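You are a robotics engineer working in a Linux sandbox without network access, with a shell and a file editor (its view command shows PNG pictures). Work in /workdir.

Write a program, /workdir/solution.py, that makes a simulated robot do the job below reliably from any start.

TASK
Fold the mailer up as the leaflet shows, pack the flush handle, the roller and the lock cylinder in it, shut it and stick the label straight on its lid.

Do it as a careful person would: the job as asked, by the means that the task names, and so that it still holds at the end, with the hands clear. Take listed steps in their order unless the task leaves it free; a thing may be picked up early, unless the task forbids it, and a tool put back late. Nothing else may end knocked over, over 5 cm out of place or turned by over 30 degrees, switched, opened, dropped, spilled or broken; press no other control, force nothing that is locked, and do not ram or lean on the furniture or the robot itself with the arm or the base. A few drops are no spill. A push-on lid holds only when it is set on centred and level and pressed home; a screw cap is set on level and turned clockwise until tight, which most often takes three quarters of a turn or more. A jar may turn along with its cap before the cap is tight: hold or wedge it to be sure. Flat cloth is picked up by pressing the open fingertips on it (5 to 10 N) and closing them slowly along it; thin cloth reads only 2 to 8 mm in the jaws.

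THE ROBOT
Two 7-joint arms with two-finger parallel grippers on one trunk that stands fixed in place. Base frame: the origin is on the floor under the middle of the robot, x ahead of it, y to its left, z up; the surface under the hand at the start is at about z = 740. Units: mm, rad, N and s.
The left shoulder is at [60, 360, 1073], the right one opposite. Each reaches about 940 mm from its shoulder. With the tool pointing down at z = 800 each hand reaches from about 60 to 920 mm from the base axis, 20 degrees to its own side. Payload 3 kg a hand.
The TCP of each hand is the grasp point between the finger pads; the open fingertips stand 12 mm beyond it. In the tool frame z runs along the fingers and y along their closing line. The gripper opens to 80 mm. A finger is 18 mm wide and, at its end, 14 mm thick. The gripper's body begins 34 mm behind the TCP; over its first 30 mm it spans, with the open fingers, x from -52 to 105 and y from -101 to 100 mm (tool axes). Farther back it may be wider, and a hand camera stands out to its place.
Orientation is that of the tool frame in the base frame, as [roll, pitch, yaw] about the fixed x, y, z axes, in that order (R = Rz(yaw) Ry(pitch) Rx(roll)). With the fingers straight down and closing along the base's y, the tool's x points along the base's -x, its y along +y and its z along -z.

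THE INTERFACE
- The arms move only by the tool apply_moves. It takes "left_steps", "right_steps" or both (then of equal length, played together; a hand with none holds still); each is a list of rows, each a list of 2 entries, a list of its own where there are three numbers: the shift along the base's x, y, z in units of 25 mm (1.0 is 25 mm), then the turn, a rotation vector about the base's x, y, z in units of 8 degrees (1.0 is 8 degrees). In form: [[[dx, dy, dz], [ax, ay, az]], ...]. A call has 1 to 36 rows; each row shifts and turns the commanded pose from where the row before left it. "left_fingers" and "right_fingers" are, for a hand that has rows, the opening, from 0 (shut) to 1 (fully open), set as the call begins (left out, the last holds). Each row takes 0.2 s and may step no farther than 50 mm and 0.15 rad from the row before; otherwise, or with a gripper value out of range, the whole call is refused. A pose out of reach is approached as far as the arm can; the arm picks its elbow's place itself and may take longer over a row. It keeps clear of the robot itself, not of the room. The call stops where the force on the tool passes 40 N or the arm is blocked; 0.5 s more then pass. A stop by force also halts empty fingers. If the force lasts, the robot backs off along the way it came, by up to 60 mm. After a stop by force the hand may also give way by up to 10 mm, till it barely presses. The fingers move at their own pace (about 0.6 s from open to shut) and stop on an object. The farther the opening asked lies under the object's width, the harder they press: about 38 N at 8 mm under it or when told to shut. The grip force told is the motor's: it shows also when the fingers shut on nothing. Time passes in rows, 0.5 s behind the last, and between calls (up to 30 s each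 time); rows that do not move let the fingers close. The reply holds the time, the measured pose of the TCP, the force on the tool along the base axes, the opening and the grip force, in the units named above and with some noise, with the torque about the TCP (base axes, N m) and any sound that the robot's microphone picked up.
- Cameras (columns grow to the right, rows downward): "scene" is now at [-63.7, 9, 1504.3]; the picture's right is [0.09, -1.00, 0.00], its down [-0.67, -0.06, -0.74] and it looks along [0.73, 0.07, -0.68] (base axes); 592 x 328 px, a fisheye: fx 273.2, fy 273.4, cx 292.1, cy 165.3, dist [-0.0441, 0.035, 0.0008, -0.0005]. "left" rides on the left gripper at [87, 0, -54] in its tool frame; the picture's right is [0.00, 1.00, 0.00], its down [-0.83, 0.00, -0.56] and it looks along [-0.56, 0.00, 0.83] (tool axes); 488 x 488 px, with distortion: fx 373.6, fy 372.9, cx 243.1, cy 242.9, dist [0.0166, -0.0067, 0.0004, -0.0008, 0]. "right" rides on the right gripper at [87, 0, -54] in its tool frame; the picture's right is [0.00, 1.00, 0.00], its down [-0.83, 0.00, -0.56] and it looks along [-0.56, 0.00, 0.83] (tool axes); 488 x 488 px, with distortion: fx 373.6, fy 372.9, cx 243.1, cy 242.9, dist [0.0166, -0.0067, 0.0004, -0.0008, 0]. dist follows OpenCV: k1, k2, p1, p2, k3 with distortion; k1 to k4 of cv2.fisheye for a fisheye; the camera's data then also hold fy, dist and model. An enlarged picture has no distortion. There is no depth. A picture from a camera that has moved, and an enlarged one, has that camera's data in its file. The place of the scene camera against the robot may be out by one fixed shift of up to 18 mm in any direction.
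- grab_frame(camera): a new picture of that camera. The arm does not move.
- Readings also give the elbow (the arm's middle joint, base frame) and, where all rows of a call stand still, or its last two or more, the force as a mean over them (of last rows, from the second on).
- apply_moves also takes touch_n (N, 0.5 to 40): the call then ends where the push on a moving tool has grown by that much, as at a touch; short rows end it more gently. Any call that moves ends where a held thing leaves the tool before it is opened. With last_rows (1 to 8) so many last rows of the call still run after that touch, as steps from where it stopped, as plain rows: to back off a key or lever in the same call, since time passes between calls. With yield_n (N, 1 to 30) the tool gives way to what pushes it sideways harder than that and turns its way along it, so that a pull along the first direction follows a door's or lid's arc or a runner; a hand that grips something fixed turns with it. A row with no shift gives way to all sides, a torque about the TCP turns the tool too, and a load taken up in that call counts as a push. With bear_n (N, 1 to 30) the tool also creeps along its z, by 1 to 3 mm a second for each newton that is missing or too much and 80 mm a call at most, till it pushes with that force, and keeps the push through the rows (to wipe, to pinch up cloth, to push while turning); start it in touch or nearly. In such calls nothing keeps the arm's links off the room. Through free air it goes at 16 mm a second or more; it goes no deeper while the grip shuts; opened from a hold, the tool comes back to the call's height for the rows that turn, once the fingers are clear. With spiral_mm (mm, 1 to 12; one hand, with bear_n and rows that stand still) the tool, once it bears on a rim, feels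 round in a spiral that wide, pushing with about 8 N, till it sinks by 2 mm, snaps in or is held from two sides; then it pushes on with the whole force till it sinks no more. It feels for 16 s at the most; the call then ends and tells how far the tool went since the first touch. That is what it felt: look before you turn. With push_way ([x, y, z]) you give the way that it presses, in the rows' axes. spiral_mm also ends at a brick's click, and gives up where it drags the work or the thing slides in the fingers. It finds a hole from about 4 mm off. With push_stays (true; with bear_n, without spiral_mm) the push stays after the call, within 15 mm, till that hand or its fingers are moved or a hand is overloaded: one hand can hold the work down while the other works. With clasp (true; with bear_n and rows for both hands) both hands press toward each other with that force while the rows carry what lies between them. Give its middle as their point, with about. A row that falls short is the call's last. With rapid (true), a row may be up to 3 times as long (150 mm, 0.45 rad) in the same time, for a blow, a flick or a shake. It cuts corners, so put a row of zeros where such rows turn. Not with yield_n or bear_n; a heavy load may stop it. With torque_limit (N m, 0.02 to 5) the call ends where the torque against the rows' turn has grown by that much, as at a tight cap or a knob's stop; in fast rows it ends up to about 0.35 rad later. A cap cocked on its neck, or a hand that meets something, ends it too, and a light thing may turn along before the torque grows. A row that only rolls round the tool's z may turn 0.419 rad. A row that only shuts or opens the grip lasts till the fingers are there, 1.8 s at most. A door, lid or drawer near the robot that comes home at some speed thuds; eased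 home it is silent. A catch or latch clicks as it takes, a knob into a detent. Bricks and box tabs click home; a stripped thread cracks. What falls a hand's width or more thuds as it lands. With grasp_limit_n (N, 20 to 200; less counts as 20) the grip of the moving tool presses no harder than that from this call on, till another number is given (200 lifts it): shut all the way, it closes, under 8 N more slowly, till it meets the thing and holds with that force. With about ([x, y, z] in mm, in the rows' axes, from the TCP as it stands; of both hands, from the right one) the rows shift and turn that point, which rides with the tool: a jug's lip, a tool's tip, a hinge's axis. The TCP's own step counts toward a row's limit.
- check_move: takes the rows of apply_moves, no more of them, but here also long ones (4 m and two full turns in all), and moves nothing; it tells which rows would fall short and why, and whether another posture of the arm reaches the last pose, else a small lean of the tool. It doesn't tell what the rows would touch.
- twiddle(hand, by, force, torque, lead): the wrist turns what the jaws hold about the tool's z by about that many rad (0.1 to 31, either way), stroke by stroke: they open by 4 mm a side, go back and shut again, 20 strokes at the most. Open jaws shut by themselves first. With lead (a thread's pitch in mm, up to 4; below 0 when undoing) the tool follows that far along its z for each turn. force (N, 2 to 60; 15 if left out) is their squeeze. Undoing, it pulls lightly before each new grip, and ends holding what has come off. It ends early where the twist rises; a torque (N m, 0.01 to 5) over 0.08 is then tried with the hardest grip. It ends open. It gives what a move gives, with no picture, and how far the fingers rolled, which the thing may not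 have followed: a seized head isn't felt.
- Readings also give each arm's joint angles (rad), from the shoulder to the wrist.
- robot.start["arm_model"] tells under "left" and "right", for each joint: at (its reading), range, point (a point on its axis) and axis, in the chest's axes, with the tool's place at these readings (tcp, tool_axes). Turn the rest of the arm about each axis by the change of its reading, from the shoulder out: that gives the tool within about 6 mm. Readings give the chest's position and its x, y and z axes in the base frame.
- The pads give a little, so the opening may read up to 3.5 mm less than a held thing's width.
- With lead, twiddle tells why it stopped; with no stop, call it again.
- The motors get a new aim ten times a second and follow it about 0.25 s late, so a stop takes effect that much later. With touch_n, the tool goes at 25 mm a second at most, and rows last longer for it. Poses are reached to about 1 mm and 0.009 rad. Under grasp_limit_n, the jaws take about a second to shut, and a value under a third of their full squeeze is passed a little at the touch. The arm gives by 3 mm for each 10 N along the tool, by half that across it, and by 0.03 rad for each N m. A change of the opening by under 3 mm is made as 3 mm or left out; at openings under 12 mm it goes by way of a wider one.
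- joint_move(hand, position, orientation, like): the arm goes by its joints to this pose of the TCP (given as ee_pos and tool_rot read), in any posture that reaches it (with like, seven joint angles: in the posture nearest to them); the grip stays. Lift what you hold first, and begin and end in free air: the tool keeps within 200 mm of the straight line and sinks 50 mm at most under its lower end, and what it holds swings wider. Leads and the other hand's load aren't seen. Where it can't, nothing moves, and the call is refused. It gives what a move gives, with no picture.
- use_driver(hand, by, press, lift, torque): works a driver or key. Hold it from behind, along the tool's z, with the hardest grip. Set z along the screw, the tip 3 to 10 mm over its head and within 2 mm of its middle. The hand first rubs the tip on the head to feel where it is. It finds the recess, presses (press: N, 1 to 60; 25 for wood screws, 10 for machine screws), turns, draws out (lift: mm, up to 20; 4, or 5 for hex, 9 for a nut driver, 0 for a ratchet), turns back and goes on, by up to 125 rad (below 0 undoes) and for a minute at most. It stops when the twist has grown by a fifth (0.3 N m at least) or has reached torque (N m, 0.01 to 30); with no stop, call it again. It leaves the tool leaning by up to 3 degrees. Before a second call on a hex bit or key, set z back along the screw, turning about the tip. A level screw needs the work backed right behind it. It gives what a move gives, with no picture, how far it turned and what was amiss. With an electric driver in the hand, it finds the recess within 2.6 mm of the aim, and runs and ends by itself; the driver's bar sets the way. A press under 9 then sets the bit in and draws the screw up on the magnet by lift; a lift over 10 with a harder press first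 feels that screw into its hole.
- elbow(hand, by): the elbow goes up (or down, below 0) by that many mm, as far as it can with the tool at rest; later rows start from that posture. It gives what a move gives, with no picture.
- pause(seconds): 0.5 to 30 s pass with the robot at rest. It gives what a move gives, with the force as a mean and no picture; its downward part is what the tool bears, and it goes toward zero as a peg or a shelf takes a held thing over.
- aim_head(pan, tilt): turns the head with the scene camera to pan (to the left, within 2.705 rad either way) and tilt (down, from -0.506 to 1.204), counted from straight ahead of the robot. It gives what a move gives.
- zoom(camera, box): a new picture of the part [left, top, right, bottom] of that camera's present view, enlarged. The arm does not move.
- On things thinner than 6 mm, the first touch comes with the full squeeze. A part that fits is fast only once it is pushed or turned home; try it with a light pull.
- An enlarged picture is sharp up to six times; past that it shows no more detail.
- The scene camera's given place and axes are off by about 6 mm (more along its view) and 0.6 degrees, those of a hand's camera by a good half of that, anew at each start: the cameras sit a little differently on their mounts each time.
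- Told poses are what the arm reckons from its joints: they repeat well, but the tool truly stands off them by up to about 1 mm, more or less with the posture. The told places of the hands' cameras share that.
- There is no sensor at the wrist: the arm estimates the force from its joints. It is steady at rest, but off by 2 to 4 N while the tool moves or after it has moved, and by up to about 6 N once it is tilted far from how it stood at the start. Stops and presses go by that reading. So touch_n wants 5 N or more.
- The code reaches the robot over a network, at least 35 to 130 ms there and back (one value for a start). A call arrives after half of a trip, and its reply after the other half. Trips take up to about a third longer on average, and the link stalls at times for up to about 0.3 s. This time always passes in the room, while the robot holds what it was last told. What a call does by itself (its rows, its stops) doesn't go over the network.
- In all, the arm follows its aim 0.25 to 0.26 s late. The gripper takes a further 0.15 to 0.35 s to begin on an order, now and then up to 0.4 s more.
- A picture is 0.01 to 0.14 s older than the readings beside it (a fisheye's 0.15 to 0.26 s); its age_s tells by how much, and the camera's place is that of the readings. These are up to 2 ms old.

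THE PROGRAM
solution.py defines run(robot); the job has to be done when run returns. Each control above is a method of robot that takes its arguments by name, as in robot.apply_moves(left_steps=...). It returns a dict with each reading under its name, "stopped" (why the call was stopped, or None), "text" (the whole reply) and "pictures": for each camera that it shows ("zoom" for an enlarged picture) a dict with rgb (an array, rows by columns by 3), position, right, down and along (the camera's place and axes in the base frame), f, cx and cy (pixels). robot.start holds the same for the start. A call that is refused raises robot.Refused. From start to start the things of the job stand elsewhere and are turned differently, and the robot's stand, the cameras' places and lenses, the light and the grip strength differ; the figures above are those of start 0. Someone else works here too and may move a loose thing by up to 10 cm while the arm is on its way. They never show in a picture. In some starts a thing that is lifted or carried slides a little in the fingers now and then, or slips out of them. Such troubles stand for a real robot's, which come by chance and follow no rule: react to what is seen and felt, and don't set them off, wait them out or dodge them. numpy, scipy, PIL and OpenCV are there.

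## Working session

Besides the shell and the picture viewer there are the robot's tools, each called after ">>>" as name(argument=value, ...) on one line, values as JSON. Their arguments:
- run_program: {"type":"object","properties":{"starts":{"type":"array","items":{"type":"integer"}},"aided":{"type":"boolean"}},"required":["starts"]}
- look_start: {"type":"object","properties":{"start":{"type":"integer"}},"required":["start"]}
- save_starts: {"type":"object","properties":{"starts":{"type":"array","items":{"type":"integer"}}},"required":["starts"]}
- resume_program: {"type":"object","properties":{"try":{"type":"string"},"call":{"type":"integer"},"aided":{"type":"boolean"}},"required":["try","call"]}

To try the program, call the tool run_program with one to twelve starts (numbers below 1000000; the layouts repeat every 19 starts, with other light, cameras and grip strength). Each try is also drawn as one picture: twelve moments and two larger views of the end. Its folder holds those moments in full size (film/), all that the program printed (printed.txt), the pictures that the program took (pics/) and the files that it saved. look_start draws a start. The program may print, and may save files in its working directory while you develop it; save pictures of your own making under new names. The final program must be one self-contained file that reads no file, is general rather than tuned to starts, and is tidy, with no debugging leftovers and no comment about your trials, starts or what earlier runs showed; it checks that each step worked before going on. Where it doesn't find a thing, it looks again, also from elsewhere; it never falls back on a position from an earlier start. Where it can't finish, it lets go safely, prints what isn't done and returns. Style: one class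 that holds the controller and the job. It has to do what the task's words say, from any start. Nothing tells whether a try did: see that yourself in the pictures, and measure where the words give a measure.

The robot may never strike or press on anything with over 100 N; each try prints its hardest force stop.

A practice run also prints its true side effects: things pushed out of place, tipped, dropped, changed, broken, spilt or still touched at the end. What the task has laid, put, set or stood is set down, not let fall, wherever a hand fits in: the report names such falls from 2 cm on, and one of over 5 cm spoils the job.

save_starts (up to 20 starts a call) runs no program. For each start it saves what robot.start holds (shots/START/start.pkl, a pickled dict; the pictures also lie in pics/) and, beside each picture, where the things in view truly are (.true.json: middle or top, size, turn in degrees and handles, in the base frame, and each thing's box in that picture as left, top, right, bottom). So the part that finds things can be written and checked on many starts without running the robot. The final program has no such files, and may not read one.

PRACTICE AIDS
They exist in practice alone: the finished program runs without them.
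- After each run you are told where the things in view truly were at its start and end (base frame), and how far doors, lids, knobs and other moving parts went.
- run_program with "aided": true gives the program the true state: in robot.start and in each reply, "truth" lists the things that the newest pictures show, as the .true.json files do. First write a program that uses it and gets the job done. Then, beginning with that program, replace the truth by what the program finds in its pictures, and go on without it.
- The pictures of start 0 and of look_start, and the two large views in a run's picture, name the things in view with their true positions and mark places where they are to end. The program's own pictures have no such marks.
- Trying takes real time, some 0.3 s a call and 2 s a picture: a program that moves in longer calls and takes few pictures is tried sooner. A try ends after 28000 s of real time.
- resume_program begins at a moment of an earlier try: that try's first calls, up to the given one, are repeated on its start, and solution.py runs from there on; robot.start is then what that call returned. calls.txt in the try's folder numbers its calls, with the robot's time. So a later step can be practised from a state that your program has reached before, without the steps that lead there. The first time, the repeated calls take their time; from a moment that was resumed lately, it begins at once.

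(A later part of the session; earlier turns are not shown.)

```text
truly, at the end (base frame, mm): mailer middle [465.0, -29.0, 741.0], turned -91.0 degrees; label middle [467.0, -49.0, 800.0], turned -91.0 degrees; folded blue work t-shirt middle [508.0, 480.0, 769.0], turned -89.0 degrees; folded blue work t-shirt middle [503.0, 482.0, 749.0], turned -91.0 degrees; label feeder middle [646.0, -492.0, 777.0], turned -80.0 degrees; mailer right wall top middle [463.0, -134.0, 801.0], turned to 84.8 degrees (shut 90.0, open 0.0); mailer right outer wall middle [463.0, -137.0, 771.0], turned to 89.5 degrees (shut 90.0, open 0.0); mailer right inner wall middle [463.0, -130.0, 772.0], turned to 94.5 degrees (shut 90.0, open 0.0); mailer right lid wing middle [464.0, -126.0, 776.0], turned to 89.0 degrees (shut 90.0, open 0.0); mailer right front ear middle [431.0, -133.0, 770.0], turned to 89.5 degrees (shut 90.0, open 0.0); mailer left wall top middle [468.0, 76.0, 801.0], turned to 87.4 degrees (shut 90.0, open 0.0); mailer left outer wall middle [468.0, 80.0, 771.0], turned to 89.5 degrees (shut 90.0, open 0.0); louvre slat middle [481.0, -745.0, 764.0], turned -90.0 degrees; louvre slat middle [451.0, -745.0, 764.0], turned -90.0 degrees; louvre slat middle [511.0, -745.0, 764.0], turned -90.0 degrees; louvre slat middle [421.0, -745.0, 764.0], turned -90.0 degrees
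truly, parts that move: mailer left lid wing turns from 90 (shut) to 0 (open) degrees: 0 at the start, -5.8 to 151.3 on the way, 89.7 at the end; mailer left back ear turns from 90 (shut) to 0 (open) degrees: 0 at the start, 0 to 146.1 on the way, 89.5 at the end; mailer left inner wall turns from 90 (shut) to 0 (open) degrees: 0 at the start, 0 to 154.3 on the way, 91.8 at the end; mailer left wall top turns from 90 (shut) to 0 (open) degrees: 0 at the start, 0 to 89.7 on the way, 87.4 at the end; mailer left outer wall turns from 90 (shut) to 0 (open) degrees: 0 at the start, -1.5 to 90.5 on the way, 89.5 at the end; mailer right lid wing turns from 90 (shut) to 0 (open) degrees: 0 at the start, 0 to 150 on the way, 89 at the end; mailer lid turns from 90 (shut) to 0 (open) degrees: -0 at the start, -88.9 to 91.5 on the way, 91.5 at the end; mailer tuck flap turns from 90 (shut) to 0 (open) degrees: -0 at the start, -0 to 113.7 on the way, 88.1 at the end
faults ['A2', 'B13', 'B21']
Trouble in folding the tuck: the card is not in the fingers
Trouble in sticking the label on: the mailer has been moved

start 3811: the program ran to its end; ended at 1310 s after 644 calls; force stops 3, the hardest at 40 N; side effects: none; picture: runs/110_start3811/film.png
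truly, at the start (base frame, mm): mailer middle [307.0, -61.0, 741.0], turned -88.0 degrees; flush handle middle [575.0, 84.0, 748.0], turned -46.0 degrees; mailer inside top [311.0, -61.0, 743.0], turned -88.0 degrees; roller middle [379.0, 183.0, 748.0], turned -93.0 degrees; lock cylinder middle [470.0, 156.0, 747.0], turned -72.0 degrees; label middle [414.0, -530.0, 815.0], turned -71.0 degrees; mailer right lid wing middle [482.0, -175.0, 741.0], turned to 0.0 degrees (shut 90.0, open 0.0); mailer right back ear middle [395.0, -188.0, 741.0], turned to 0.0 degrees (shut 90.0, open 0.0); leaflet middle [835.0, -40.0, 873.0], turned -107.0 degrees; mailer right inner wall middle [313.0, -264.0, 741.0], turned to 0.0 degrees (shut 90.0, open 0.0); mailer left lid wing middle [475.0, 62.0, 741.0], turned to 0.0 degrees (shut 90.0, open 0.0); mailer right wall top middle [312.0, -232.0, 741.0], turned to 0.0 degrees (shut 90.0, open 0.0); mailer lid middle [478.0, -56.0, 741.0], turned to -0.0 degrees (shut 90.0, open 0.0); mailer tuck flap middle [558.0, -54.0, 741.0], turned to -0.0 degrees (shut 90.0, open 0.0); mailer right outer wall middle [311.0, -199.0, 741.0], turned to 0.0 degrees (shut 90.0, open 0.0); label feeder middle [450.0, -518.0, 777.0], turned -71.0 degrees
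truly, at the end (base frame, mm): mailer middle [421.0, -26.0, 741.0], turned -95.0 degrees; label middle [421.0, -46.0, 800.0], turned -94.0 degrees; label feeder middle [450.0, -518.0, 777.0], turned -71.0 degrees; folded blue work t-shirt middle [458.0, 480.0, 769.0], turned -89.0 degrees; folded blue work t-shirt middle [453.0, 482.0, 749.0], turned -91.0 degrees; mailer right wall top middle [412.0, -131.0, 801.0], turned to 86.2 degrees (shut 90.0, open 0.0); mailer right outer wall middle [412.0, -134.0, 771.0], turned to 89.5 degrees (shut 90.0, open 0.0); mailer left wall top middle [430.0, 79.0, 801.0], turned to 88.5 degrees (shut 90.0, open 0.0); mailer right inner wall middle [413.0, -127.0, 772.0], turned to 93.0 degrees (shut 90.0, open 0.0); mailer right lid wing middle [414.0, -123.0, 776.0], turned to 89.1 degrees (shut 90.0, open 0.0); mailer right front ear middle [381.0, -128.0, 770.0], turned to 89.5 degrees (shut 90.0, open 0.0); mailer left outer wall middle [430.0, 82.0, 771.0], turned to 89.5 degrees (shut 90.0, open 0.0); louvre slat middle [461.0, -745.0, 764.0], turned -90.0 degrees; louvre slat middle [431.0, -745.0, 764.0], turned -90.0 degrees; mailer left inner wall middle [430.0, 75.0, 772.0], turned to 90.8 degrees (shut 90.0, open 0.0); mailer left front ear middle [398.0, 81.0, 770.0], turned to 89.5 degrees (shut 90.0, open 0.0)
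truly, parts that move: mailer right lid wing turns from 90 (shut) to 0 (open) degrees: 0 at the start, 0 to 150.1 on the way, 89.1 at the end; mailer right back ear turns from 90 (shut) to 0 (open) degrees: 0 at the start, 0 to 146.8 on the way, 89.5 at the end; mailer right inner wall turns from 90 (shut) to 0 (open) degrees: 0 at the start, -0.1 to 154.2 on the way, 93 at the end; mailer left lid wing turns from 90 (shut) to 0 (open) degrees: 0 at the start, -7.6 to 152.2 on the way, 90.4 at the end; mailer right wall top turns from 90 (shut) to 0 (open) degrees: 0 at the start, -0.6 to 88.6 on the way, 86.2 at the end; mailer lid turns from 90 (shut) to 0 (open) degrees: -0 at the start, -89.2 to 91.5 on the way, 91.5 at the end; mailer tuck flap turns from 90 (shut) to 0 (open) degrees: -0 at the start, -1.3 to 113.9 on the way, 88.1 at the end; mailer right outer wall turns from 90 (shut) to 0 (open) degrees: 0 at the start, -10.7 to 90.4 on the way, 89.5 at the end
faults ['C1', 'B05', 'B19']
Trouble in creasing the right inner wall: not folded far enough: right inner
Trouble in creasing the left inner wall: stopped in row 3 (left hand): the force on the tool passed its limit 
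Trouble in folding the right back ear: stopped in row 11 (left hand): the force on the tool passed its limit a
Trouble in packing the roller: the item slipped out of the fingers
Trouble in raising the lid: stopped in row 4 (left hand): the force on the tool passed its limit at 40 N (the

start 3813: the program ran to its end; ended at 1258 s after 598 calls; force stops 1, the hardest at 40 N; side effects: none; picture: runs/110_start3813/film.png
truly, at the start (base frame, mm): mailer middle [434.0, 32.0, 741.0], turned -126.0 degrees; flush handle middle [716.0, 241.0, 748.0], turned -165.0 degrees; mailer inside top [437.0, 30.0, 743.0], turned -126.0 degrees; roller middle [340.0, 270.0, 748.0], turned 30.0 degrees; lock cylinder middle [427.0, 263.0, 747.0], turned -80.0 degrees; label middle [405.0, -416.0, 815.0], turned -93.0 degrees; mailer lid middle [572.0, -69.0, 741.0], turned to -0.0 degrees (shut 90.0, open 0.0); mailer right lid wing middle [502.0, -165.0, 741.0], turned to 0.0 degrees (shut 90.0, open 0.0); mailer back wall middle [504.0, -19.0, 741.0], turned to -0.0 degrees (shut 90.0, open 0.0); mailer right back ear middle [426.0, -123.0, 741.0], turned to 0.0 degrees (shut 90.0, open 0.0); mailer tuck flap middle [637.0, -116.0, 741.0], turned to -0.0 degrees (shut 90.0, open 0.0); mailer left inner wall middle [554.0, 196.0, 741.0], turned to 0.0 degrees (shut 90.0, open 0.0); mailer left lid wing middle [642.0, 27.0, 741.0], turned to 0.0 degrees (shut 90.0, open 0.0); mailer right outer wall middle [352.0, -79.0, 741.0], turned to -0.0 degrees (shut 90.0, open 0.0); mailer left wall top middle [535.0, 170.0, 741.0], turned to 0.0 degrees (shut 90.0, open 0.0); mailer left front ear middle [443.0, 187.0, 741.0], turned to -0.0 degrees (shut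 90.0, open 0.0)
truly, at the end (base frame, mm): mailer middle [431.0, -18.0, 741.0], turned -98.0 degrees; label middle [430.0, -34.0, 800.0], turned -98.0 degrees; label feeder middle [443.0, -418.0, 777.0], turned -93.0 degrees; folded blue work t-shirt middle [508.0, 580.0, 769.0], turned -89.0 degrees; folded blue work t-shirt middle [503.0, 582.0, 749.0], turned -91.0 degrees; louvre slat middle [481.0, -645.0, 764.0], turned -90.0 degrees; louvre slat middle [451.0, -645.0, 764.0], turned -90.0 degrees; louvre slat middle [511.0, -645.0, 764.0], turned -90.0 degrees; louvre slat middle [421.0, -645.0, 764.0], turned -90.0 degrees; louvre slat middle [391.0, -645.0, 764.0], turned -90.0 degrees; white keeper strip middle [571.0, -640.0, 746.0], turned -1.0 degrees; louvre slat middle [361.0, -645.0, 764.0], turned -90.0 degrees; louvre slat middle [331.0, -645.0, 764.0], turned -90.0 degrees; mailer right wall top middle [417.0, -122.0, 801.0], turned to 85.4 degrees (shut 90.0, open 0.0); white keeper strip middle [623.0, -640.0, 746.0], turned 1.0 degrees; mailer left wall top middle [444.0, 87.0, 801.0], turned to 87.3 degrees (shut 90.0, open 0.0)
truly, parts that move: mailer lid turns from 90 (shut) to 0 (open) degrees: -0 at the start, -88.6 to 91.5 on the way, 91.5 at the end; mailer right lid wing turns from 90 (shut) to 0 (open) degrees: 0 at the start, 0 to 151.8 on the way, 89.9 at the end; mailer back wall turns from 90 (shut) to 0 (open) degrees: -0 at the start, -0.1 to 91.3 on the way, 90.9 at the end; mailer right back ear turns from 90 (shut) to 0 (open) degrees: 0 at the start, 0 to 147.3 on the way, 89.5 at the end; mailer tuck flap turns from 90 (shut) to 0 (open) degrees: -0 at the start, -1.3 to 114 on the way, 88.1 at the end; mailer left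 inner wall turns from 90 (shut) to 0 (open) degrees: 0 at the start, 0 to 154.3 on the way, 91.9 at the end; mailer left lid wing turns from 90 (shut) to 0 (open) degrees: 0 at the start, -6.6 to 150.2 on the way, 89.1 at the end; mailer right outer wall turns from 90 (shut) to 0 (open) degrees: -0 at the start, -3.4 to 90.4 on the way, 89.5 at the end
faults ['C2', 'B11', 'B20']
Trouble in creasing the right inner wall: stopped in row 4 (right hand): the force on the tool passed its limi
Trouble in rolling up the right side: the mailer has been moved
Trouble in packing the lock cylinder: the item slipped out of the fingers
Trouble in shutting the lid: the mailer has been moved

start 3815: the program ran to its end; ended at 1161 s after 592 calls; force stops 2, the hardest at 40 N; side effects: none; picture: runs/110_start3815/film.png
truly, at the start (base frame, mm): mailer middle [536.0, -101.0, 741.0], turned -111.0 degrees; flush handle middle [775.0, 126.0, 748.0], turned -120.0 degrees; mailer inside top [540.0, -102.0, 743.0], turned -111.0 degrees; roller middle [463.0, 246.0, 748.0], turned -132.0 degrees; lock cylinder middle [570.0, 289.0, 747.0], turned -53.0 degrees; label middle [576.0, -399.0, 815.0], turned -109.0 degrees; mailer right lid wing middle [654.0, -272.0, 741.0], turned to 0.0 degrees (shut 90.0, open 0.0); label feeder middle [611.0, -411.0, 777.0], turned -109.0 degrees; mailer right back ear middle [569.0, -252.0, 741.0], turned to 0.0 degrees (shut 90.0, open 0.0); mailer left inner wall middle [608.0, 90.0, 741.0], turned to 0.0 degrees (shut 90.0, open 0.0); mailer lid middle [696.0, -161.0, 741.0], turned to -0.0 degrees (shut 90.0, open 0.0); mailer back wall middle [617.0, -131.0, 741.0], turned to -0.0 degrees (shut 90.0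, open 0.0); mailer left wall top middle [596.0, 59.0, 741.0], turned to 0.0 degrees (shut 90.0, open 0.0); mailer right outer wall middle [487.0, -230.0, 741.0], turned to -0.0 degrees (shut 90.0, open 0.0); mailer right wall top middle [476.0, -260.0, 741.0], turned to 0.0 degrees (shut 90.0, open 0.0); mailer tuck flap middle [771.0, -189.0, 741.0], turned to -0.0 degrees (shut 90.0, open 0.0)
truly, at the end (base frame, mm): mailer middle [461.0, -17.0, 741.0], turned -95.0 degrees; label middle [460.0, -37.0, 800.0], turned -95.0 degrees; label feeder middle [611.0, -411.0, 777.0], turned -109.0 degrees; folded blue work t-shirt middle [608.0, 580.0, 769.0], turned -89.0 degrees; folded blue work t-shirt middle [603.0, 582.0, 749.0], turned -91.0 degrees; louvre slat middle [491.0, -645.0, 764.0], turned -90.0 degrees; louvre slat middle [461.0, -645.0, 764.0], turned -90.0 degrees; louvre slat middle [521.0, -645.0, 764.0], turned -90.0 degrees; louvre slat middle [431.0, -645.0, 764.0], turned -90.0 degrees; louvre slat middle [551.0, -645.0, 764.0], turned -90.0 degrees; louvre slat middle [581.0, -645.0, 764.0], turned -90.0 degrees; louvre slat middle [611.0, -645.0, 764.0], turned -90.0 degrees; mailer right wall top middle [452.0, -122.0, 801.0], turned to 86.2 degrees (shut 90.0, open 0.0); mailer right outer wall middle [452.0, -125.0, 771.0], turned to 89.5 degrees (shut 90.0, open 0.0); mailer left wall top middle [470.0, 88.0, 801.0], turned to 87.2 degrees (shut 90.0, open 0.0); mailer right inner wall middle [452.0, -118.0, 772.0], turned to 93.0 degrees (shut 90.0, open 0.0)
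truly, parts that move: mailer right lid wing turns from 90 (shut) to 0 (open) degrees: 0 at the start, 0 to 152.3 on the way, 90.5 at the end; mailer right back ear turns from 90 (shut) to 0 (open) degrees: 0 at the start, 0 to 146.4 on the way, 89.5 at the end; mailer left inner wall turns from 90 (shut) to 0 (open) degrees: 0 at the start, 0 to 154.3 on the way, 92 at the end; mailer lid turns from 90 (shut) to 0 (open) degrees: -0 at the start, -89.4 to 91.5 on the way, 91.5 at the end; mailer back wall turns from 90 (shut) to 0 (open) degrees: -0 at the start, -0.1 to 91.3 on the way, 90.9 at the end; mailer left wall top turns from 90 (shut) to 0 (open) degrees: 0 at the start, -1.5 to 89.3 on the way, 87.2 at the end; mailer right outer wall turns from 90 (shut) to 0 (open) degrees: -0 at the start, -9.9 to 90.5 on the way, 89.5 at the end; mailer right wall top turns from 90 (shut) to 0 (open) degrees: 0 at the start, 0 to 88.7 on the way, 86.2 at the end
faults ['A0', 'B04', 'B16', 'B22']
Trouble in creasing the left inner wall: not folded far enough: left inner
Trouble in creasing the front wall: the mailer has been moved
Trouble in packing the flush handle: the mailer has been moved
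Not done well: the label is not straight on the lid
Trouble in pressing the label down: the mailer has been moved
```

```bash
cd /workdir; cat lg.sh; W=230 sh lg.sh 110 3816 | head -70
```

```text
# lg.sh RUN START [from-step]
sed -n "/^${3:-00} /,\$p" runs/$1_start$2/log.txt | grep -v "^  \[[0-9]*\] posture" | sed 's/:[0-9][0-9][0-9]*//g; s/ (1 is at the shoulder)//; s/; the commanded pose is now.* @/ @/; s/; the commanded pose is now.*//; s/suit < travel < //; s/approach < //' | cut -c1-${W:-190}
00 finding the blank @0 t=0 cpu=1
  [7] unreachable left: row 3, 4, 5, 6 (row 3: the arm would meet the other arm; short by 8.0 mm and 0.244 rad; another posture of the
  [8] unreachable left: row 3, 4, 5, 6 (row 3: the arm would meet the other arm; short by 8.0 mm and 0.244 rad; another posture of the
  [24] look 0.89 moved[-0.1  0.5  0.2] err[-0.3 -0.6 -0.2]  
01 making room @24 t=34 cpu=2
  [25] label 75.0 [ 406.2 -498.4  286.9] ([405.0, -501.0, 815.0], -73.0, 0, 'rel 30') mine 30.2
  edge 224.0 start [ 334.7 -154.6 -103.2] stage [358. -60. -90.] work [398. -20. -90.] 7
  [29] aside flush handle [486.3 112.5 105.8] [664. 160. 120.] 0
  [43] aside lock cylinder [454.  217.1 136.5] [724. 205. 120.] 0
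  [50] locate lock cylinder [455.2 220.5 142.2] changed 6 err [0.2 0.5] 6
  [59] aside roller [293.7 174.9 131.2] [264. 205.  30.] 35
  [75] locate roller [267.5 203.5  37.4] changed 7 err [-4.5  2.5] 0
  [77] look 0.86 moved[0.3 0.6 0.2] err[-0.4 -0.5 -0.2]  
  cages 7 []
  [77] raised at slide_blank < make_room 
Trouble in making room: the hands cannot get round the blank
  [79] look 0.87 moved[0.4 0.5 0.2] err[-0.4 -0.5 -0.2]  
  [80] label 75.0 [ 406.1 -498.4  287. ] ([405.0, -501.0, 815.0], -73.0, 0, 'rel 30') mine 30.2
  edge 224.0 start [ 334.6 -154.5 -103.2] stage [358. -60. -90.] work [398. -20. -90.] 7
  [85] look 0.85 moved[0.4 0.5 0.2] err[-0.4 -0.5 -0.2]  
  cages 7 []
  [85] raised at slide_blank < make_room 
Trouble in making room: the hands cannot get round the blank
  [87] look 0.85 moved[0.4 0.5 0.2] err[-0.4 -0.6 -0.2]  
  [88] label 75.0 [ 406.2 -498.5  287.2] ([405.0, -501.0, 815.0], -73.0, 0, 'rel 30') mine 30.4
  edge 224.0 start [ 334.6 -154.6 -103.2] stage [358. -60. -90.] work [398. -20. -90.] 7
  [93] look 0.87 moved[0.4 0.6 0.2] err[-0.4 -0.5 -0.2]  
  cages 7 []
  [93] raised at slide_blank < make_room 
Trouble in making room: the hands cannot get round the blank
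  [95] look 0.86 moved[0.4 0.5 0.2] err[-0.4 -0.5 -0.2]  
  [96] label 75.0 [ 406.2 -498.5  287.1] ([405.0, -501.0, 815.0], -73.0, 0, 'rel 30') mine 30.3
  edge 224.0 start [ 334.6 -154.5 -103.2] stage [358. -60. -90.] work [398. -20. -90.] 7
  [101] look 0.85 moved[0.4 0.5 0.2] err[-0.4 -0.5 -0.2]  
  cages 7 []
  [101] raised at slide_blank < make_room 
Trouble in making room: the hands cannot get round the blank
  [103] look 0.83 moved[0.4 0.5 0.2] err[-0.4 -0.6 -0.2]  
  [104] label 75.0 [ 406.  -498.4  286.9] ([405.0, -501.0, 815.0], -73.0, 0, 'rel 30') mine 30.2
  edge 224.0 start [ 334.6 -154.6 -103.2] stage [358. -60. -90.] work [398. -20. -90.] 7
  [109] look 0.86 moved[0.4 0.6 0.2] err[-0.3 -0.6 -0.2]  
  cages 7 []
  [109] raised at slide_blank < make_room 
Trouble in making room: the hands cannot get round the blank
  [111] look 0.85 moved[0.3 0.6 0.2] err[-0.4 -0.5 -0.3]  
  [112] label 75.0 [ 406.2 -498.5  286.8] ([405.0, -501.0, 815.0], -73.0, 0, 'rel 30') mine 30.1
  edge 224.0 start [ 334.6 -154.5 -103.3] stage [358. -60. -90.] work [398. -20. -90.] 7
  [117] look 0.84 moved[0.4 0.5 0.3] err[-0.4 -0.5 -0.3]  
  cages 7 []
  [117] raised at slide_blank < make_room 
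Trouble in making room: the hands cannot get round the blank
  [119] look 0.86 moved[0.4 0.5 0.3] err[-0.4 -0.5 -0.2]  
  [120] label 75.0 [ 406.1 -498.4  287.2] ([405.0, -501.0, 815.0], -73.0, 0, 'rel 30') mine 30.4
  edge 224.0 start [ 334.6 -154.5 -103.2] stage [358. -60. -90.] work [398. -20. -90.] 7
  [125] look 0.86 moved[0.4 0.5 0.2] err[-0.4 -0.5 -0.2]  
  cages 7 []
  [125] raised at slide_blank < make_room 
Trouble in making room: the hands cannot get round the blank
  [127] look 0.84 moved[0.4 0.5 0.2] err[-0.4 -0.6 -0.2]  
  [128] label 75.0 [ 406.1 -498.4  287.3] ([405.0, -501.0, 815.0], -73.0, 0, 'rel 30') mine 30.5
  edge 224.0 start [ 334.6 -154.6 -103.2] stage [ 398.  -50. -110.] work [398. -20. -90.] 10
  [133] look 0.85 moved[0.4 0.6 0.2] err[-0.4 -0.5 -0.2]  
  cages 10 []
  [133] raised at slide_blank < make_room 
Trouble in making room: the hands cannot get round the blank
Not done: making room, creasing the right inner wall, creasing the left inner wall, creasing the front wall, folding the right back ear, folding the left back ear, raising the front wall, standing the front wall upright, folding t
end @135 t=157
```

```bash
cd /workdir && W=230 sh lg.sh 110 3800 | head -120
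```

```text
00 finding the blank @0 t=0 cpu=1
  [20] look 0.94 moved[-1.   0.1 -0.5] err[ 0.4 -0.   0.5]  
01 making room @20 t=25 cpu=2
  [21] label 75.0 [ 362.3 -404.3  264. ] ([359.0, -407.0, 815.0], -96.0, 0, 'rel 16') mine 15.4
  edge 228.0 start [ 426.4  -71.  -111.5] stage [392.  40. -90.] work [432. -20. -90.] 8
  [25] aside flush handle [552.5 186.7 178.1] [548. 280. 150.] 0
  [39] aside lock cylinder [403.  246.5  95.3] [648. 310. 120.] 0
  [55] aside roller [311.7 230.   57.9] [728. 295.  90.] 35
  [62] locate roller [311.7 229.8  58. ] changed inf err [ 7.7 -2.2] -1
  [67] locate roller [311.6 230.2  58.3] changed inf err [ 7.6 -1.8] -1
  [72] locate roller [311.7 229.9  58. ] changed inf err [ 7.7 -2.1] -1
  [77] locate roller [311.6 229.9  57.8] changed inf err [ 7.6 -2.1] -1
  [82] locate roller [311.6 229.8  57.8] changed inf err [ 7.6 -2.2] -1
  [87] locate roller [311.7 230.   57.9] changed inf err [ 7.7 -2. ] -1
  [87] raised at pick < set_aside < clear_way < make_room 
Trouble in making room: the roller could not be taken
  [89] look 0.95 moved[-0.4  0.  -0.5] err[0.4 0.  0.5]  
  [90] label 75.0 [ 362.2 -404.4  263.9] ([359.0, -407.0, 815.0], -96.0, 0, 'rel 16') mine 15.3
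  edge 228.0 start [ 426.4  -71.  -111.5] stage [392.  40. -90.] work [432. -20. -90.] 8
  [94] aside roller [311.7 229.9  57.9] [728. 295.  90.] 35
  [99] locate roller [311.5 229.7  58. ] changed inf err [ 7.5 -2.3] -1
  [104] locate roller [311.7 230.   57.9] changed inf err [ 7.7 -2. ] -1
  [107] locate roller [310.6 234.1  58.8] changed 4 err [6.6 2.1] -0
  [111] locate roller [311.8 229.9  58. ] changed inf err [ 7.8 -2.1] -1
  [116] locate roller [311.8 229.9  57.9] changed inf err [ 7.8 -2.1] -1
  [121] locate roller [311.7 229.8  57.9] changed inf err [ 7.7 -2.2] -1
  [126] locate roller [311.8 229.9  57.8] changed inf err [ 7.8 -2.1] -1
  [126] raised at pick < set_aside < clear_way < make_room 
Trouble in making room: the roller could not be taken
  [128] look 0.93 moved[-0.4 -0.  -0.5] err[0.4 0.1 0.5]  
  [129] label 75.0 [ 362.2 -404.4  264.2] ([359.0, -407.0, 815.0], -96.0, 0, 'rel 16') mine 15.6
  edge 228.0 start [ 426.4  -70.9 -111.5] stage [392.  40. -90.] work [432. -20. -90.] 8
  [133] aside roller [311.7 229.9  57.9] [728. 295.  90.] 35
  [136] locate roller [310.5 234.4  58.7] changed 5 err [6.5 2.4] -0
  [140] locate roller [311.8 229.9  58. ] changed inf err [ 7.8 -2.1] -1
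  [143] locate roller [310.6 234.3  58.9] changed 5 err [6.6 2.3] -0
  [156] locate roller [730.6 291.4  81.9] changed inf err [-5.4 -5.6] -1
  [157] look 0.95 moved[-0.4 -0.1 -0.5] err[ 0.4 -0.1  0.5]  
  cages 8 [(7, {'left': ((-1, -1), 180), 'right': ((1, 1), 270)}), (6, {'left': ((-1, -1), 0), 'right': ((1, 1), 270)})]
  [159] suit left 0.62 True [423. 119. 812.] suit < <genexpr> < slide_blank < make_room
  [163] suit left 0.62 True [423. 119. 812.] slide_blank
  [172] ease left 0.03 [ 0.4 -0.   0.1  3.   0.   0.1 -2.6] slide_blank < make_room < my_attempt
  [173] ! right hand out of reach, approached as far as the arm can: row 7 (row 7: joint 7 at its end; short by 11.0 mm and 0.07 rad) park < slide_blank < make_room < my_attempt
  [173] ease right 0.04 [-1.1  1.6  1.5  2.4 -1.6  1.6 -3.6] park < slide_blank < make_room < my_attempt
  [176] look 0.94 moved[ 4.  0. -1.] err[ 0.7 -0.8  0.6]  
  [177] look 0.93 moved[-0.7  0.8 -0.6] err[ 0.8 -0.8  0.6]  
02 creasing the right inner wall @177 t=254 cpu=28
  [180] suit left 0.47 True [399. 301. 764.] raise_flap
  [196] look 0.91 moved[-0.8 -4.2 -0.6] err[ 1.4 -0.9  0.4]  
03 creasing the left inner wall @196 t=300 cpu=29
  [197] suit left 0.48 True [400. 295. 765.] raise_flap
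  [215] look 0.85 moved[-0.4 -0.1 -0.4] err[ 1.2 -1.3  0.6]  Ltop=8(-2) Linner=92(+4)
04 creasing the front wall @215 t=343 cpu=30
  [217] suit left 0.16 True [460. 208. 810.] rock_forward
  [219] suit right 0.35 True [ 457. -143.  810.] rock_forward
  [225] ease left 0.17 [-1.3  1.   1.7  2.8 -1.7  1.   1.6] rock_forward < my_attempt
  [227] ease right 0.35 [ 1.4  0.4 -0.6  2.9  0.4 -0.5  0.5] rock_forward < my_attempt
  [232] look 0.83 moved[-1.  0.  0.] err[ 2.3 -0.8  0. ]  Linner=85(+7) Rinner=84(+9)
05 folding the right back ear @232 t=393 cpu=31
  [250] look 0.91 moved[-2.3 -2.2 -0. ] err[ 1.9 -0.3 -0.2]  Linner=85(+7) Rinner=84(+8)
06 folding the left back ear @250 t=433 cpu=32
  [269] look 0.90 moved[-0.9  1.3  0.2] err[ 1.4 -0.9 -0.3]  Linner=85(+6) Rinner=84(+9)
07 raising the front wall @269 t=474 cpu=32
  [270] suit left 0.59 True [326. -92. 813.] pinch
  [283] look 0.91 moved[0.6 0.9 0.3] err[ 1.1 -1.  -0. ]  Rinner=84(+9)
08 standing the front wall upright @283 t=519 cpu=33
  [304] look 0.91 moved[-1.1 -1.   0. ] err[ 1.2 -1.   0.1]  Rinner=74(+3)
09 folding the left front ear @304 t=577 cpu=35
  [324] look 0.89 moved[-2.2 -2.  -0.1] err[ 1.2 -1.1  0.3]  
10 folding the right front ear @324 t=623 cpu=36
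  [333] suit right 0.31 True [ 366. -172.  830.] pinch
  [334] ease right 0.35 [ 0.3  0.   0.2  2.9 -0.5  0.1 -0.6] go < travel < pinch
  [335] ease right 0.30 [ 0.5  0.3 -0.1  2.8 -1.   0.  -0.2] pinch < overbend < fold_front_ear < my_attempt
  [346] look 0.89 moved[-0.2  2.1  0.7] err[ 1.1 -1.5 -0.3]  Linner=74(+1)
11 rolling up the right side @346 t=676 cpu=37
  [364] look 0.85 moved[-1.1 -1.5  0.3] err[ 0.5 -0.1 -0. ]  front=82(+0) back=26(-2) Rbe=87(+2) Rfe=79(+2) Rtop=6(+3)
  [381] STOP stopped in row 3 (right hand): the held thing left the tool @ roll_side < <genexpr> < lock_side < fold_right_side
        l p[-120.   17.   36.] e[1.3 0.1 4.6] F[1. 1. 2.] o2.7 q[-0.7  1.   1.1  2.4 -1.7  0.8  1.3] | r p[98. -7. 40.] e[ 2.7  0.5 -2.6] F[0. 0. 2.] o23.3 q[-0.9  1.2  1.2  2.4 -1.5  1.1  1.5]
  [384] STOP stopped in row 3 (right hand): the held thing left the tool @ roll_side < <genexpr> < lock_side < fold_right_side
        l p[-119.   16.   36.] e[ 2.2 -0.3  4. ] F[-0.  2.  2.] o2.7 q[-0.7  1.   1.1  2.4 -1.7  0.8  1.3] | r p[104.  -8.  36.] e[ 2.4  0.2 -0.7] F[-2.  0.  1.] o12.6 q[-0.9  1.2  1.2  2.5 -1.6  1.   1.5]
  [390] heard: click, click roll_side < <genexpr> < lock_side < fold_right_side
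  [396] look 0.72 moved[-4.5  3.1 -5. ] err[0.8 0.  0.6]  
12 rolling up the left side @396 t=778 cpu=38
  [398] suit right 0.60 True [ 368. -120.  842.] pinch
  [424] STOP stopped in row 5 (left hand): the force on the tool passed its limit at 40 N (the readings @ roll_side < <genexpr> < lock_side < fold_left_side
        l p[-103.   -7.   31.] e[ 1.4  0.6 -4.9] F[0. 1. 6.] o13.4 q[-0.7  1.2  1.2  2.4 -1.5  1.   1.5] | r p[ 68. -57.  50.] e[-0.2  0.  -0.5] F[-1.  1.  3.] o2.7 q[ 1.2  0.3 -0.4  2.6  1.9  0.5 -2.5]
  [427] heard: click, click roll_side < <genexpr> < lock_side < fold_left_side
  [434] look 0.80 moved[-0.8 -0.   0.4] err[ 0.8  0.4 -0.1]  
13 folding the tuck @434 t=852 cpu=39
  [435] suit right 0.60 True [ 368. -120.  842.] pinch
  [456] look 0.81 moved[-0.8 -0.4  0.1] err[1.1 0.2 0.1]  back=90(+0) lid=-54(+1) tuck=67(+1) Lbe=90(+0) Lfe=90(+0) Louter=90(+0) Ltop=87(+2) Linner=92(-3)
14 folding the left wing @456 t=898 cpu=41
  [457] suit right 0.60 True [ 369. -121.  842.] pinch
  [472] look 0.77 moved[-1.1  0.8 -0.1] err[ 0.9 -1.   0.3]  
15 folding the right wing @472 t=940 cpu=42
  [488] look 0.83 moved[-0.9  1.  -0.3] err[ 0.3 -0.3  0.4]  Rwing=90(+2)
16 packing the flush handle @488 t=983 cpu=43
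  [491] locate flush handle [587.4 307.5 117.7] changed 51 err [0.4 0.5] 1
  [510] in_tray flush handle True (array([-34.7,  10.1,  11. ]), 0, 1)
  [512] look 0.78 moved[-0.3  0.3 -0.4] err[ 1.  -0.3  0.5]  
17 packing the roller @512 t=1024 cpu=44
  [517] locate roller [730.6 291.8  81.8] changed inf err [-5.4 -5.2] -1
  [522] locate roller [730.6 291.7  81.8] changed inf err [-5.4 -5.3] -1
  [527] locate roller [730.7 291.9  81.9] changed inf err [-5.3 -5.1] -1
  [532] locate roller [730.6 291.9  81.9] changed inf err [-5.4 -5.1] -1
  [537] locate roller [730.5 292.1  82.2] changed inf err [-5.5 -4.9] -1
  [542] locate roller [730.6 291.7  81.9] changed inf err [-5.4 -5.3] -1
  [542] raised at pick < pack 
Trouble in packing the roller: the roller could not be taken
  [544] look 0.82 moved[-1.   0.3 -0.5] err[ 0.3 -0.4  0.5]  
  [549] locate roller [730.7 291.8  81.9] changed inf err [-5.3 -5.2] -1
  [554] locate roller [730.6 291.7  81.7] changed inf err [-5.4 -5.3] -1
  [559] locate roller [730.6 291.8  81.8] changed inf err [-5.4 -5.2] -1
  [564] locate roller [730.4 291.5  82. ] changed inf err [-5.6 -5.5] -1
  [569] locate roller [730.6 291.7  82. ] changed inf err [-5.4 -5.3] -1
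  [574] locate roller [730.7 291.5  81.9] changed inf err [-5.3 -5.5] -1
  [574] raised at pick < pack 
Trouble in packing the roller: the roller could not be taken
  [576] look 0.82 moved[-0.3  0.4 -0.5] err[ 0.8 -0.4  0.5]  
  [581] locate roller [730.7 291.5  81.9] changed inf err [-5.3 -5.5] -1
```

View /workdir/runs/110_start3816/film.png

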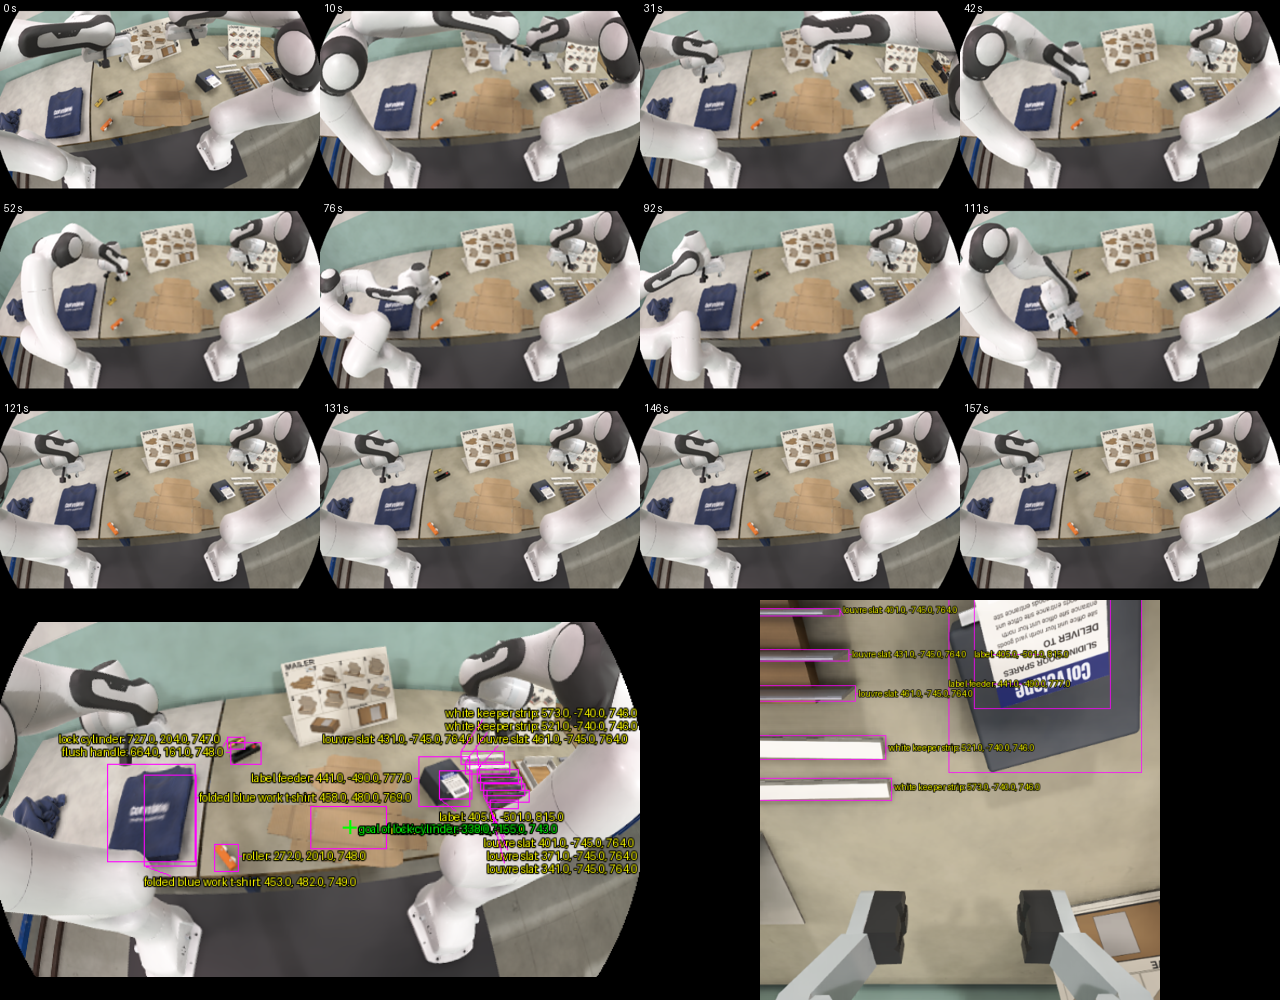

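```bash
cd /workdir && W=250 sh lg.sh 110 3800 21 | head -70; cat h2.py; cat off.py; ls runs/110_start3816
```

```text
21 sticking the label on @688 t=1363 cpu=61
  [689] label 60.5 None (array([384.5, -59.4,  75. ]), -95.0, 0, 'rel -2') 
  [690] label 75.0 [ 355.9 -405.7  265.1] ([354.0, -408.0, 815.0], -95.0, 0, 'rel -2') mine -2.4
  [692] suit right 0.58 True [ 330. -434.  848.] suit < peel_label < put_label_on < my_attempt
  [694] label 75.0 [ 353.3 -410.8  265.8] ([354.0, -408.0, 815.0], -95.0, 0, 'rel -2') mine -1.6
  [697] STOP stopped in row 4 (right hand): the force on the tool passed its limit at 40 N (the reading @ peel_label < put_label_on < my_attempt
        r p[387. -67. 103.] e[ 1.4 -4.3 -0.8] F[-1.  2.  1.] o68.0 q[ 1.8  0.1 -2.3  2.9  1.3  0.9 -0.2]
  [697] raised at peel_label < put_label_on 
Trouble in sticking the label on: stopped in row 4 (right hand): the force on the tool passed its limit at 40 N (the readings are from after the stop)
  [700] look 0.68 moved[-0.7  0.5 -0.4] err[1.  0.9 0.4]  
  [701] label 60.5 None (array([391.5, -48.6,  75. ]), -99.0, 0, 'rel -6') 
  [702] label 75.0 [ 367.4 -411.5  260.8] ([365.0, -414.0, 815.0], -99.0, 0, 'rel -6') mine -6.7
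  [703] suit right 0.65 True [ 340. -437.  848.] suit < peel_label < put_label_on < my_attempt
  [705] label 75.0 [ 363.9 -415.8  261.1] ([365.0, -414.0, 815.0], -99.0, 0, 'rel -6') mine -6.3
  [714] raised at peel_label < put_label_on 
Trouble in sticking the label on: the label is not in the fingers
  [717] look 0.73 moved[-1.  -0.9 -0.4] err[ 0.9 -1.2  0.5]  
  [718] label 60.5 None (array([389.6, -33.8,  76. ]), -99.0, 0, 'rel -6') 
  [719] label 75.0 [ 382.4 -412.7  261.8] ([380.0, -415.0, 816.0], -99.0, 0, 'rel -6') mine -5.7
  [720] label 75.0 [ 382.5 -412.6  262.1] ([380.0, -415.0, 816.0], -99.0, 0, 'rel -6') mine -5.4
  [721] suit right 0.65 True [ 348. -438.  852.] suit < peel_label < put_label_on < my_attempt
  [723] label 75.0 [ 378.7 -417.6  261.9] ([380.0, -415.0, 816.0], -99.0, 0, 'rel -6') mine -5.6
  [732] STOP stopped in row 5 (right hand): the held thing left the tool @ peel_label < put_label_on < my_attempt
        r p[388. -62. 117.] e[-0.1  2.6 17.9] F[-2.  0.  1.] o0.0 q[ 1.7  0.1 -2.3  3.   1.5  1.  -0.4]
  [732] raised at peel_label < put_label_on 
Trouble in sticking the label on: stopped in row 5 (right hand): the held thing left the tool
  [735] look 0.70 moved[-0.9  1.2 -0.5] err[0.8 0.9 0.4]  
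  [736] label 60.5 None (array([392.2, -21.4,  75. ]), -99.0, 0, 'rel -6') 
  [737] label 75.0 None ([392.0, -416.0, 815.0], -99.0, 0, 'rel -6') 
  hold (45, -1)
  [738] suit right 0.70 True [425. -41. 921.] lay_label
  [748] label 60.5 None (array([392.2, -21.4,  75. ]), -99.0, 0, 'rel -5') 
  [748] raised at put_label_on 
Trouble in sticking the label on: the label is not on the lid
  [750] look 0.71 moved[-4.8 -1.9 -1.4] err[ 0.2 -0.9  0.4]  
  [751] label 60.5 None (array([389.5, -10. ,  75. ]), -99.0, 0, 'rel -5') 
  [752] label 75.0 [ 394.  -413.5  261.5] ([392.0, -416.0, 815.0], -99.0, 0, 'rel -5') mine -5.0
  [753] label 75.0 [ 394.1 -413.6  261.4] ([392.0, -416.0, 815.0], -99.0, 0, 'rel -5') mine -5.0
  [754] suit right 0.58 True [ 351. -437.  854.] suit < peel_label < put_label_on < my_attempt
  [756] label 75.0 [ 390.8 -418.3  262.6] ([392.0, -416.0, 815.0], -99.0, 0, 'rel -5') mine -3.8
  [764] STOP stopped in row 3 (right hand): the force on the tool passed its limit at 40 N (the reading @ peel_label < put_label_on < my_attempt
        r p[388. -48.  95.] e[-0.4 -5.9 -2.8] F[-2. -1. -3.] o9.4 q[ 1.6 -0.1 -2.3  2.9  1.6  0.9 -0.7]
  [765] raised at peel_label < put_label_on 
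Trouble in sticking the label on: the label is not in the fingers
  [768] look 0.69 moved[-0.2  0.9 -0.4] err[ 0.6 -0.6  0.4]  
  [769] label 60.5 None (array([390.1,   0.7,  75. ]), -99.0, 0, 'rel -5') 
  [770] label 75.0 None ([403.0, -417.0, 815.0], -99.0, 0, 'rel -5') 
  hold (45, -1)
  [771] suit right 0.62 True [420. -43. 921.] lay_label
  [781] label 60.5 None (array([390.1,   0.7,  75. ]), -99.0, 0, 'rel -5') 
  [781] raised at put_label_on 
Trouble in sticking the label on: the label is not on the lid
  [783] look 0.69 moved[-4.6  0.6 -0.4] err[ 0.7 -0.9  0. ]  
  [784] label 60.5 None (array([389.5,   7.2,  75. ]), -99.0, 0, 'rel -5') 
  [785] label 75.0 [ 405.4 -414.   260.9] ([403.0, -417.0, 815.0], -99.0, 0, 'rel -5') mine -5.1
  [786] label 75.0 [ 405.4 -413.9  261. ] ([403.0, -417.0, 815.0], -99.0, 0, 'rel -5') mine -5.0
  [789] label 75.0 [ 402.1 -418.7  262. ] ([403.0, -417.0, 815.0], -99.0, 0, 'rel -5') mine -4.0
  [798] STOP stopped in row 6 (right hand): the held thing left the tool @ peel_label < put_label_on < my_attempt
        r p[387. -23. 117.] e[ 0.3  4.6 21. ] F[-0.  3. -0.] o0.0 q[ 1.7  0.  -2.3  2.9  1.6  1.  -0.6]
  [798] raised at peel_label < put_label_on 
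Trouble in sticking the label on: stopped in row 6 (right hand): the held thing left the tool
  [801] look 0.73 moved[-0.7  0.9 -0. ] err[ 0.2 -0.8  0.1]  
  [802] label 60.5 None (array([389.7,  20.7,  75. ]), -99.0, 0, 'rel -5') 
  [803] label 75.0 None ([416.0, -418.0, 815.0], -99.0, 0, 'rel -5') 
  hold (45, -1)
  [804] suit right 0.65 True [416. -44. 921.] lay_label
  [814] label 60.5 None (array([389.7,  20.7,  75. ]), -99.0, 0, 'rel -4') 
  [814] raised at put_label_on 
Trouble in sticking the label on: the label is not on the lid
Not done: sticking the label on, pressing the label down
# map of spare places: h2.py RUN...
from t import *
ims=[]
for run in sys.argv[1:]:
    d=pickle.load(open(f'runs/{run}/ck_02.pkl','rb')); o=new(); o.__dict__.update(d)
    im=np.zeros(MAP.shape[:2]+(3,),np.uint8)
    im[o.room>0]=(90,90,90); im[(o.room>8)&(o.off_way>14)&(MAP[...,0]>o.edge)]=(0,140,0); im[o.off_way<=0]=(120,60,0)
    st=np.linalg.norm(np.dstack([MAP-(60,360),np.full(MAP.shape[:2],745+219-1073)]),axis=-1)
    im[np.abs(st-670)<2]=255; im[np.abs(st-390)<2]=255
    for n,p in o.items.items():
        x,y=item_extent(n); m=np.zeros(MAP.shape[:2],np.uint8); o.paint(m,o.placed(corners((-x,-y,0),(x,y,0)),p)); im[m>0]=(0,0,255)
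    im=cv2.resize(im[::-1,::-1],None,fx=1.6,fy=1.6,interpolation=0); cv2.putText(im,run+' L%d'%(int(run.split('start')[1])%19),(5,15),0,.5,(0,255,255)); ims.append(im)
while len(ims)%3: ims.append(0*ims[0])
cv2.imwrite('v.png',np.vstack([np.hstack(ims[i:i+3]) for i in range(0,len(ims),3)]))
# offline harness
import json,pickle,glob,time,sys
exec(open('/workdir/src/a_geom.py').read())
np.set_printoptions(precision=2,suppress=True,linewidth=200)
exec(''.join(open(f).read() for f in sorted(glob.glob('/workdir/src/[b-g]_*.py'))))
ARMS=pickle.load(open('/workdir/shots/8/start.pkl','rb'))['arm_model']
class Off(MailerJob):
    def __init__(s): s.work_in(0,0,-90)
from dev import load
def measured(s,h): return np.array(s.reading[h+'_ee_pos']), Rotation.from_euler('xyz',s.reading[h+'_tool_rot'])
Off.measured=measured
def new(reading=None):
    o=Off(); o.arms=ARMS; o.chest=vec(0,0,1073); o.reading=reading; o.table_tint={}; o.table_light={}; o.items={}
    o.state={'x':450.,'y':0.,'yaw':-90.,'tilt':0.,**{n:0. for n in CREASES},**{(c,i):0. for c in ('scene',)+HANDS for i in range(6)}}
    return o
def shot(k):
    st=pickle.load(open(f'/workdir/shots/{k}/start.pkl','rb')); o=new(st)
    T={}
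    for c in ('left','right','scene'): T.update({t['name']:t for t in json.load(open(f'/workdir/shots/{k}/pics/000_{c}.true.json'))['things']})
    return o,T
def overlay(o,v):
    im=v['rgb'][:,:,::-1].copy(); cam=o.corrected(v); F=panel_frames(o.state)
    im[v['hidden']]=(im[v['hidden']]*0.6).astype(np.uint8)
    for n in PANELS:
        p,d=project(cam,panel_points(F,n,PANELS[n][3]))
        if d.min()>10: cv2.polylines(im,[np.round(p*16).astype(np.int32)],True,(255,80,0),1,cv2.LINE_AA,4)
    return im
calls.pkl
calls.txt
ck_00.pkl
ck_01.pkl
ck_100.pkl
film
film.png
log.txt
pics
printed.txt
seen.pkl
solution.py
```

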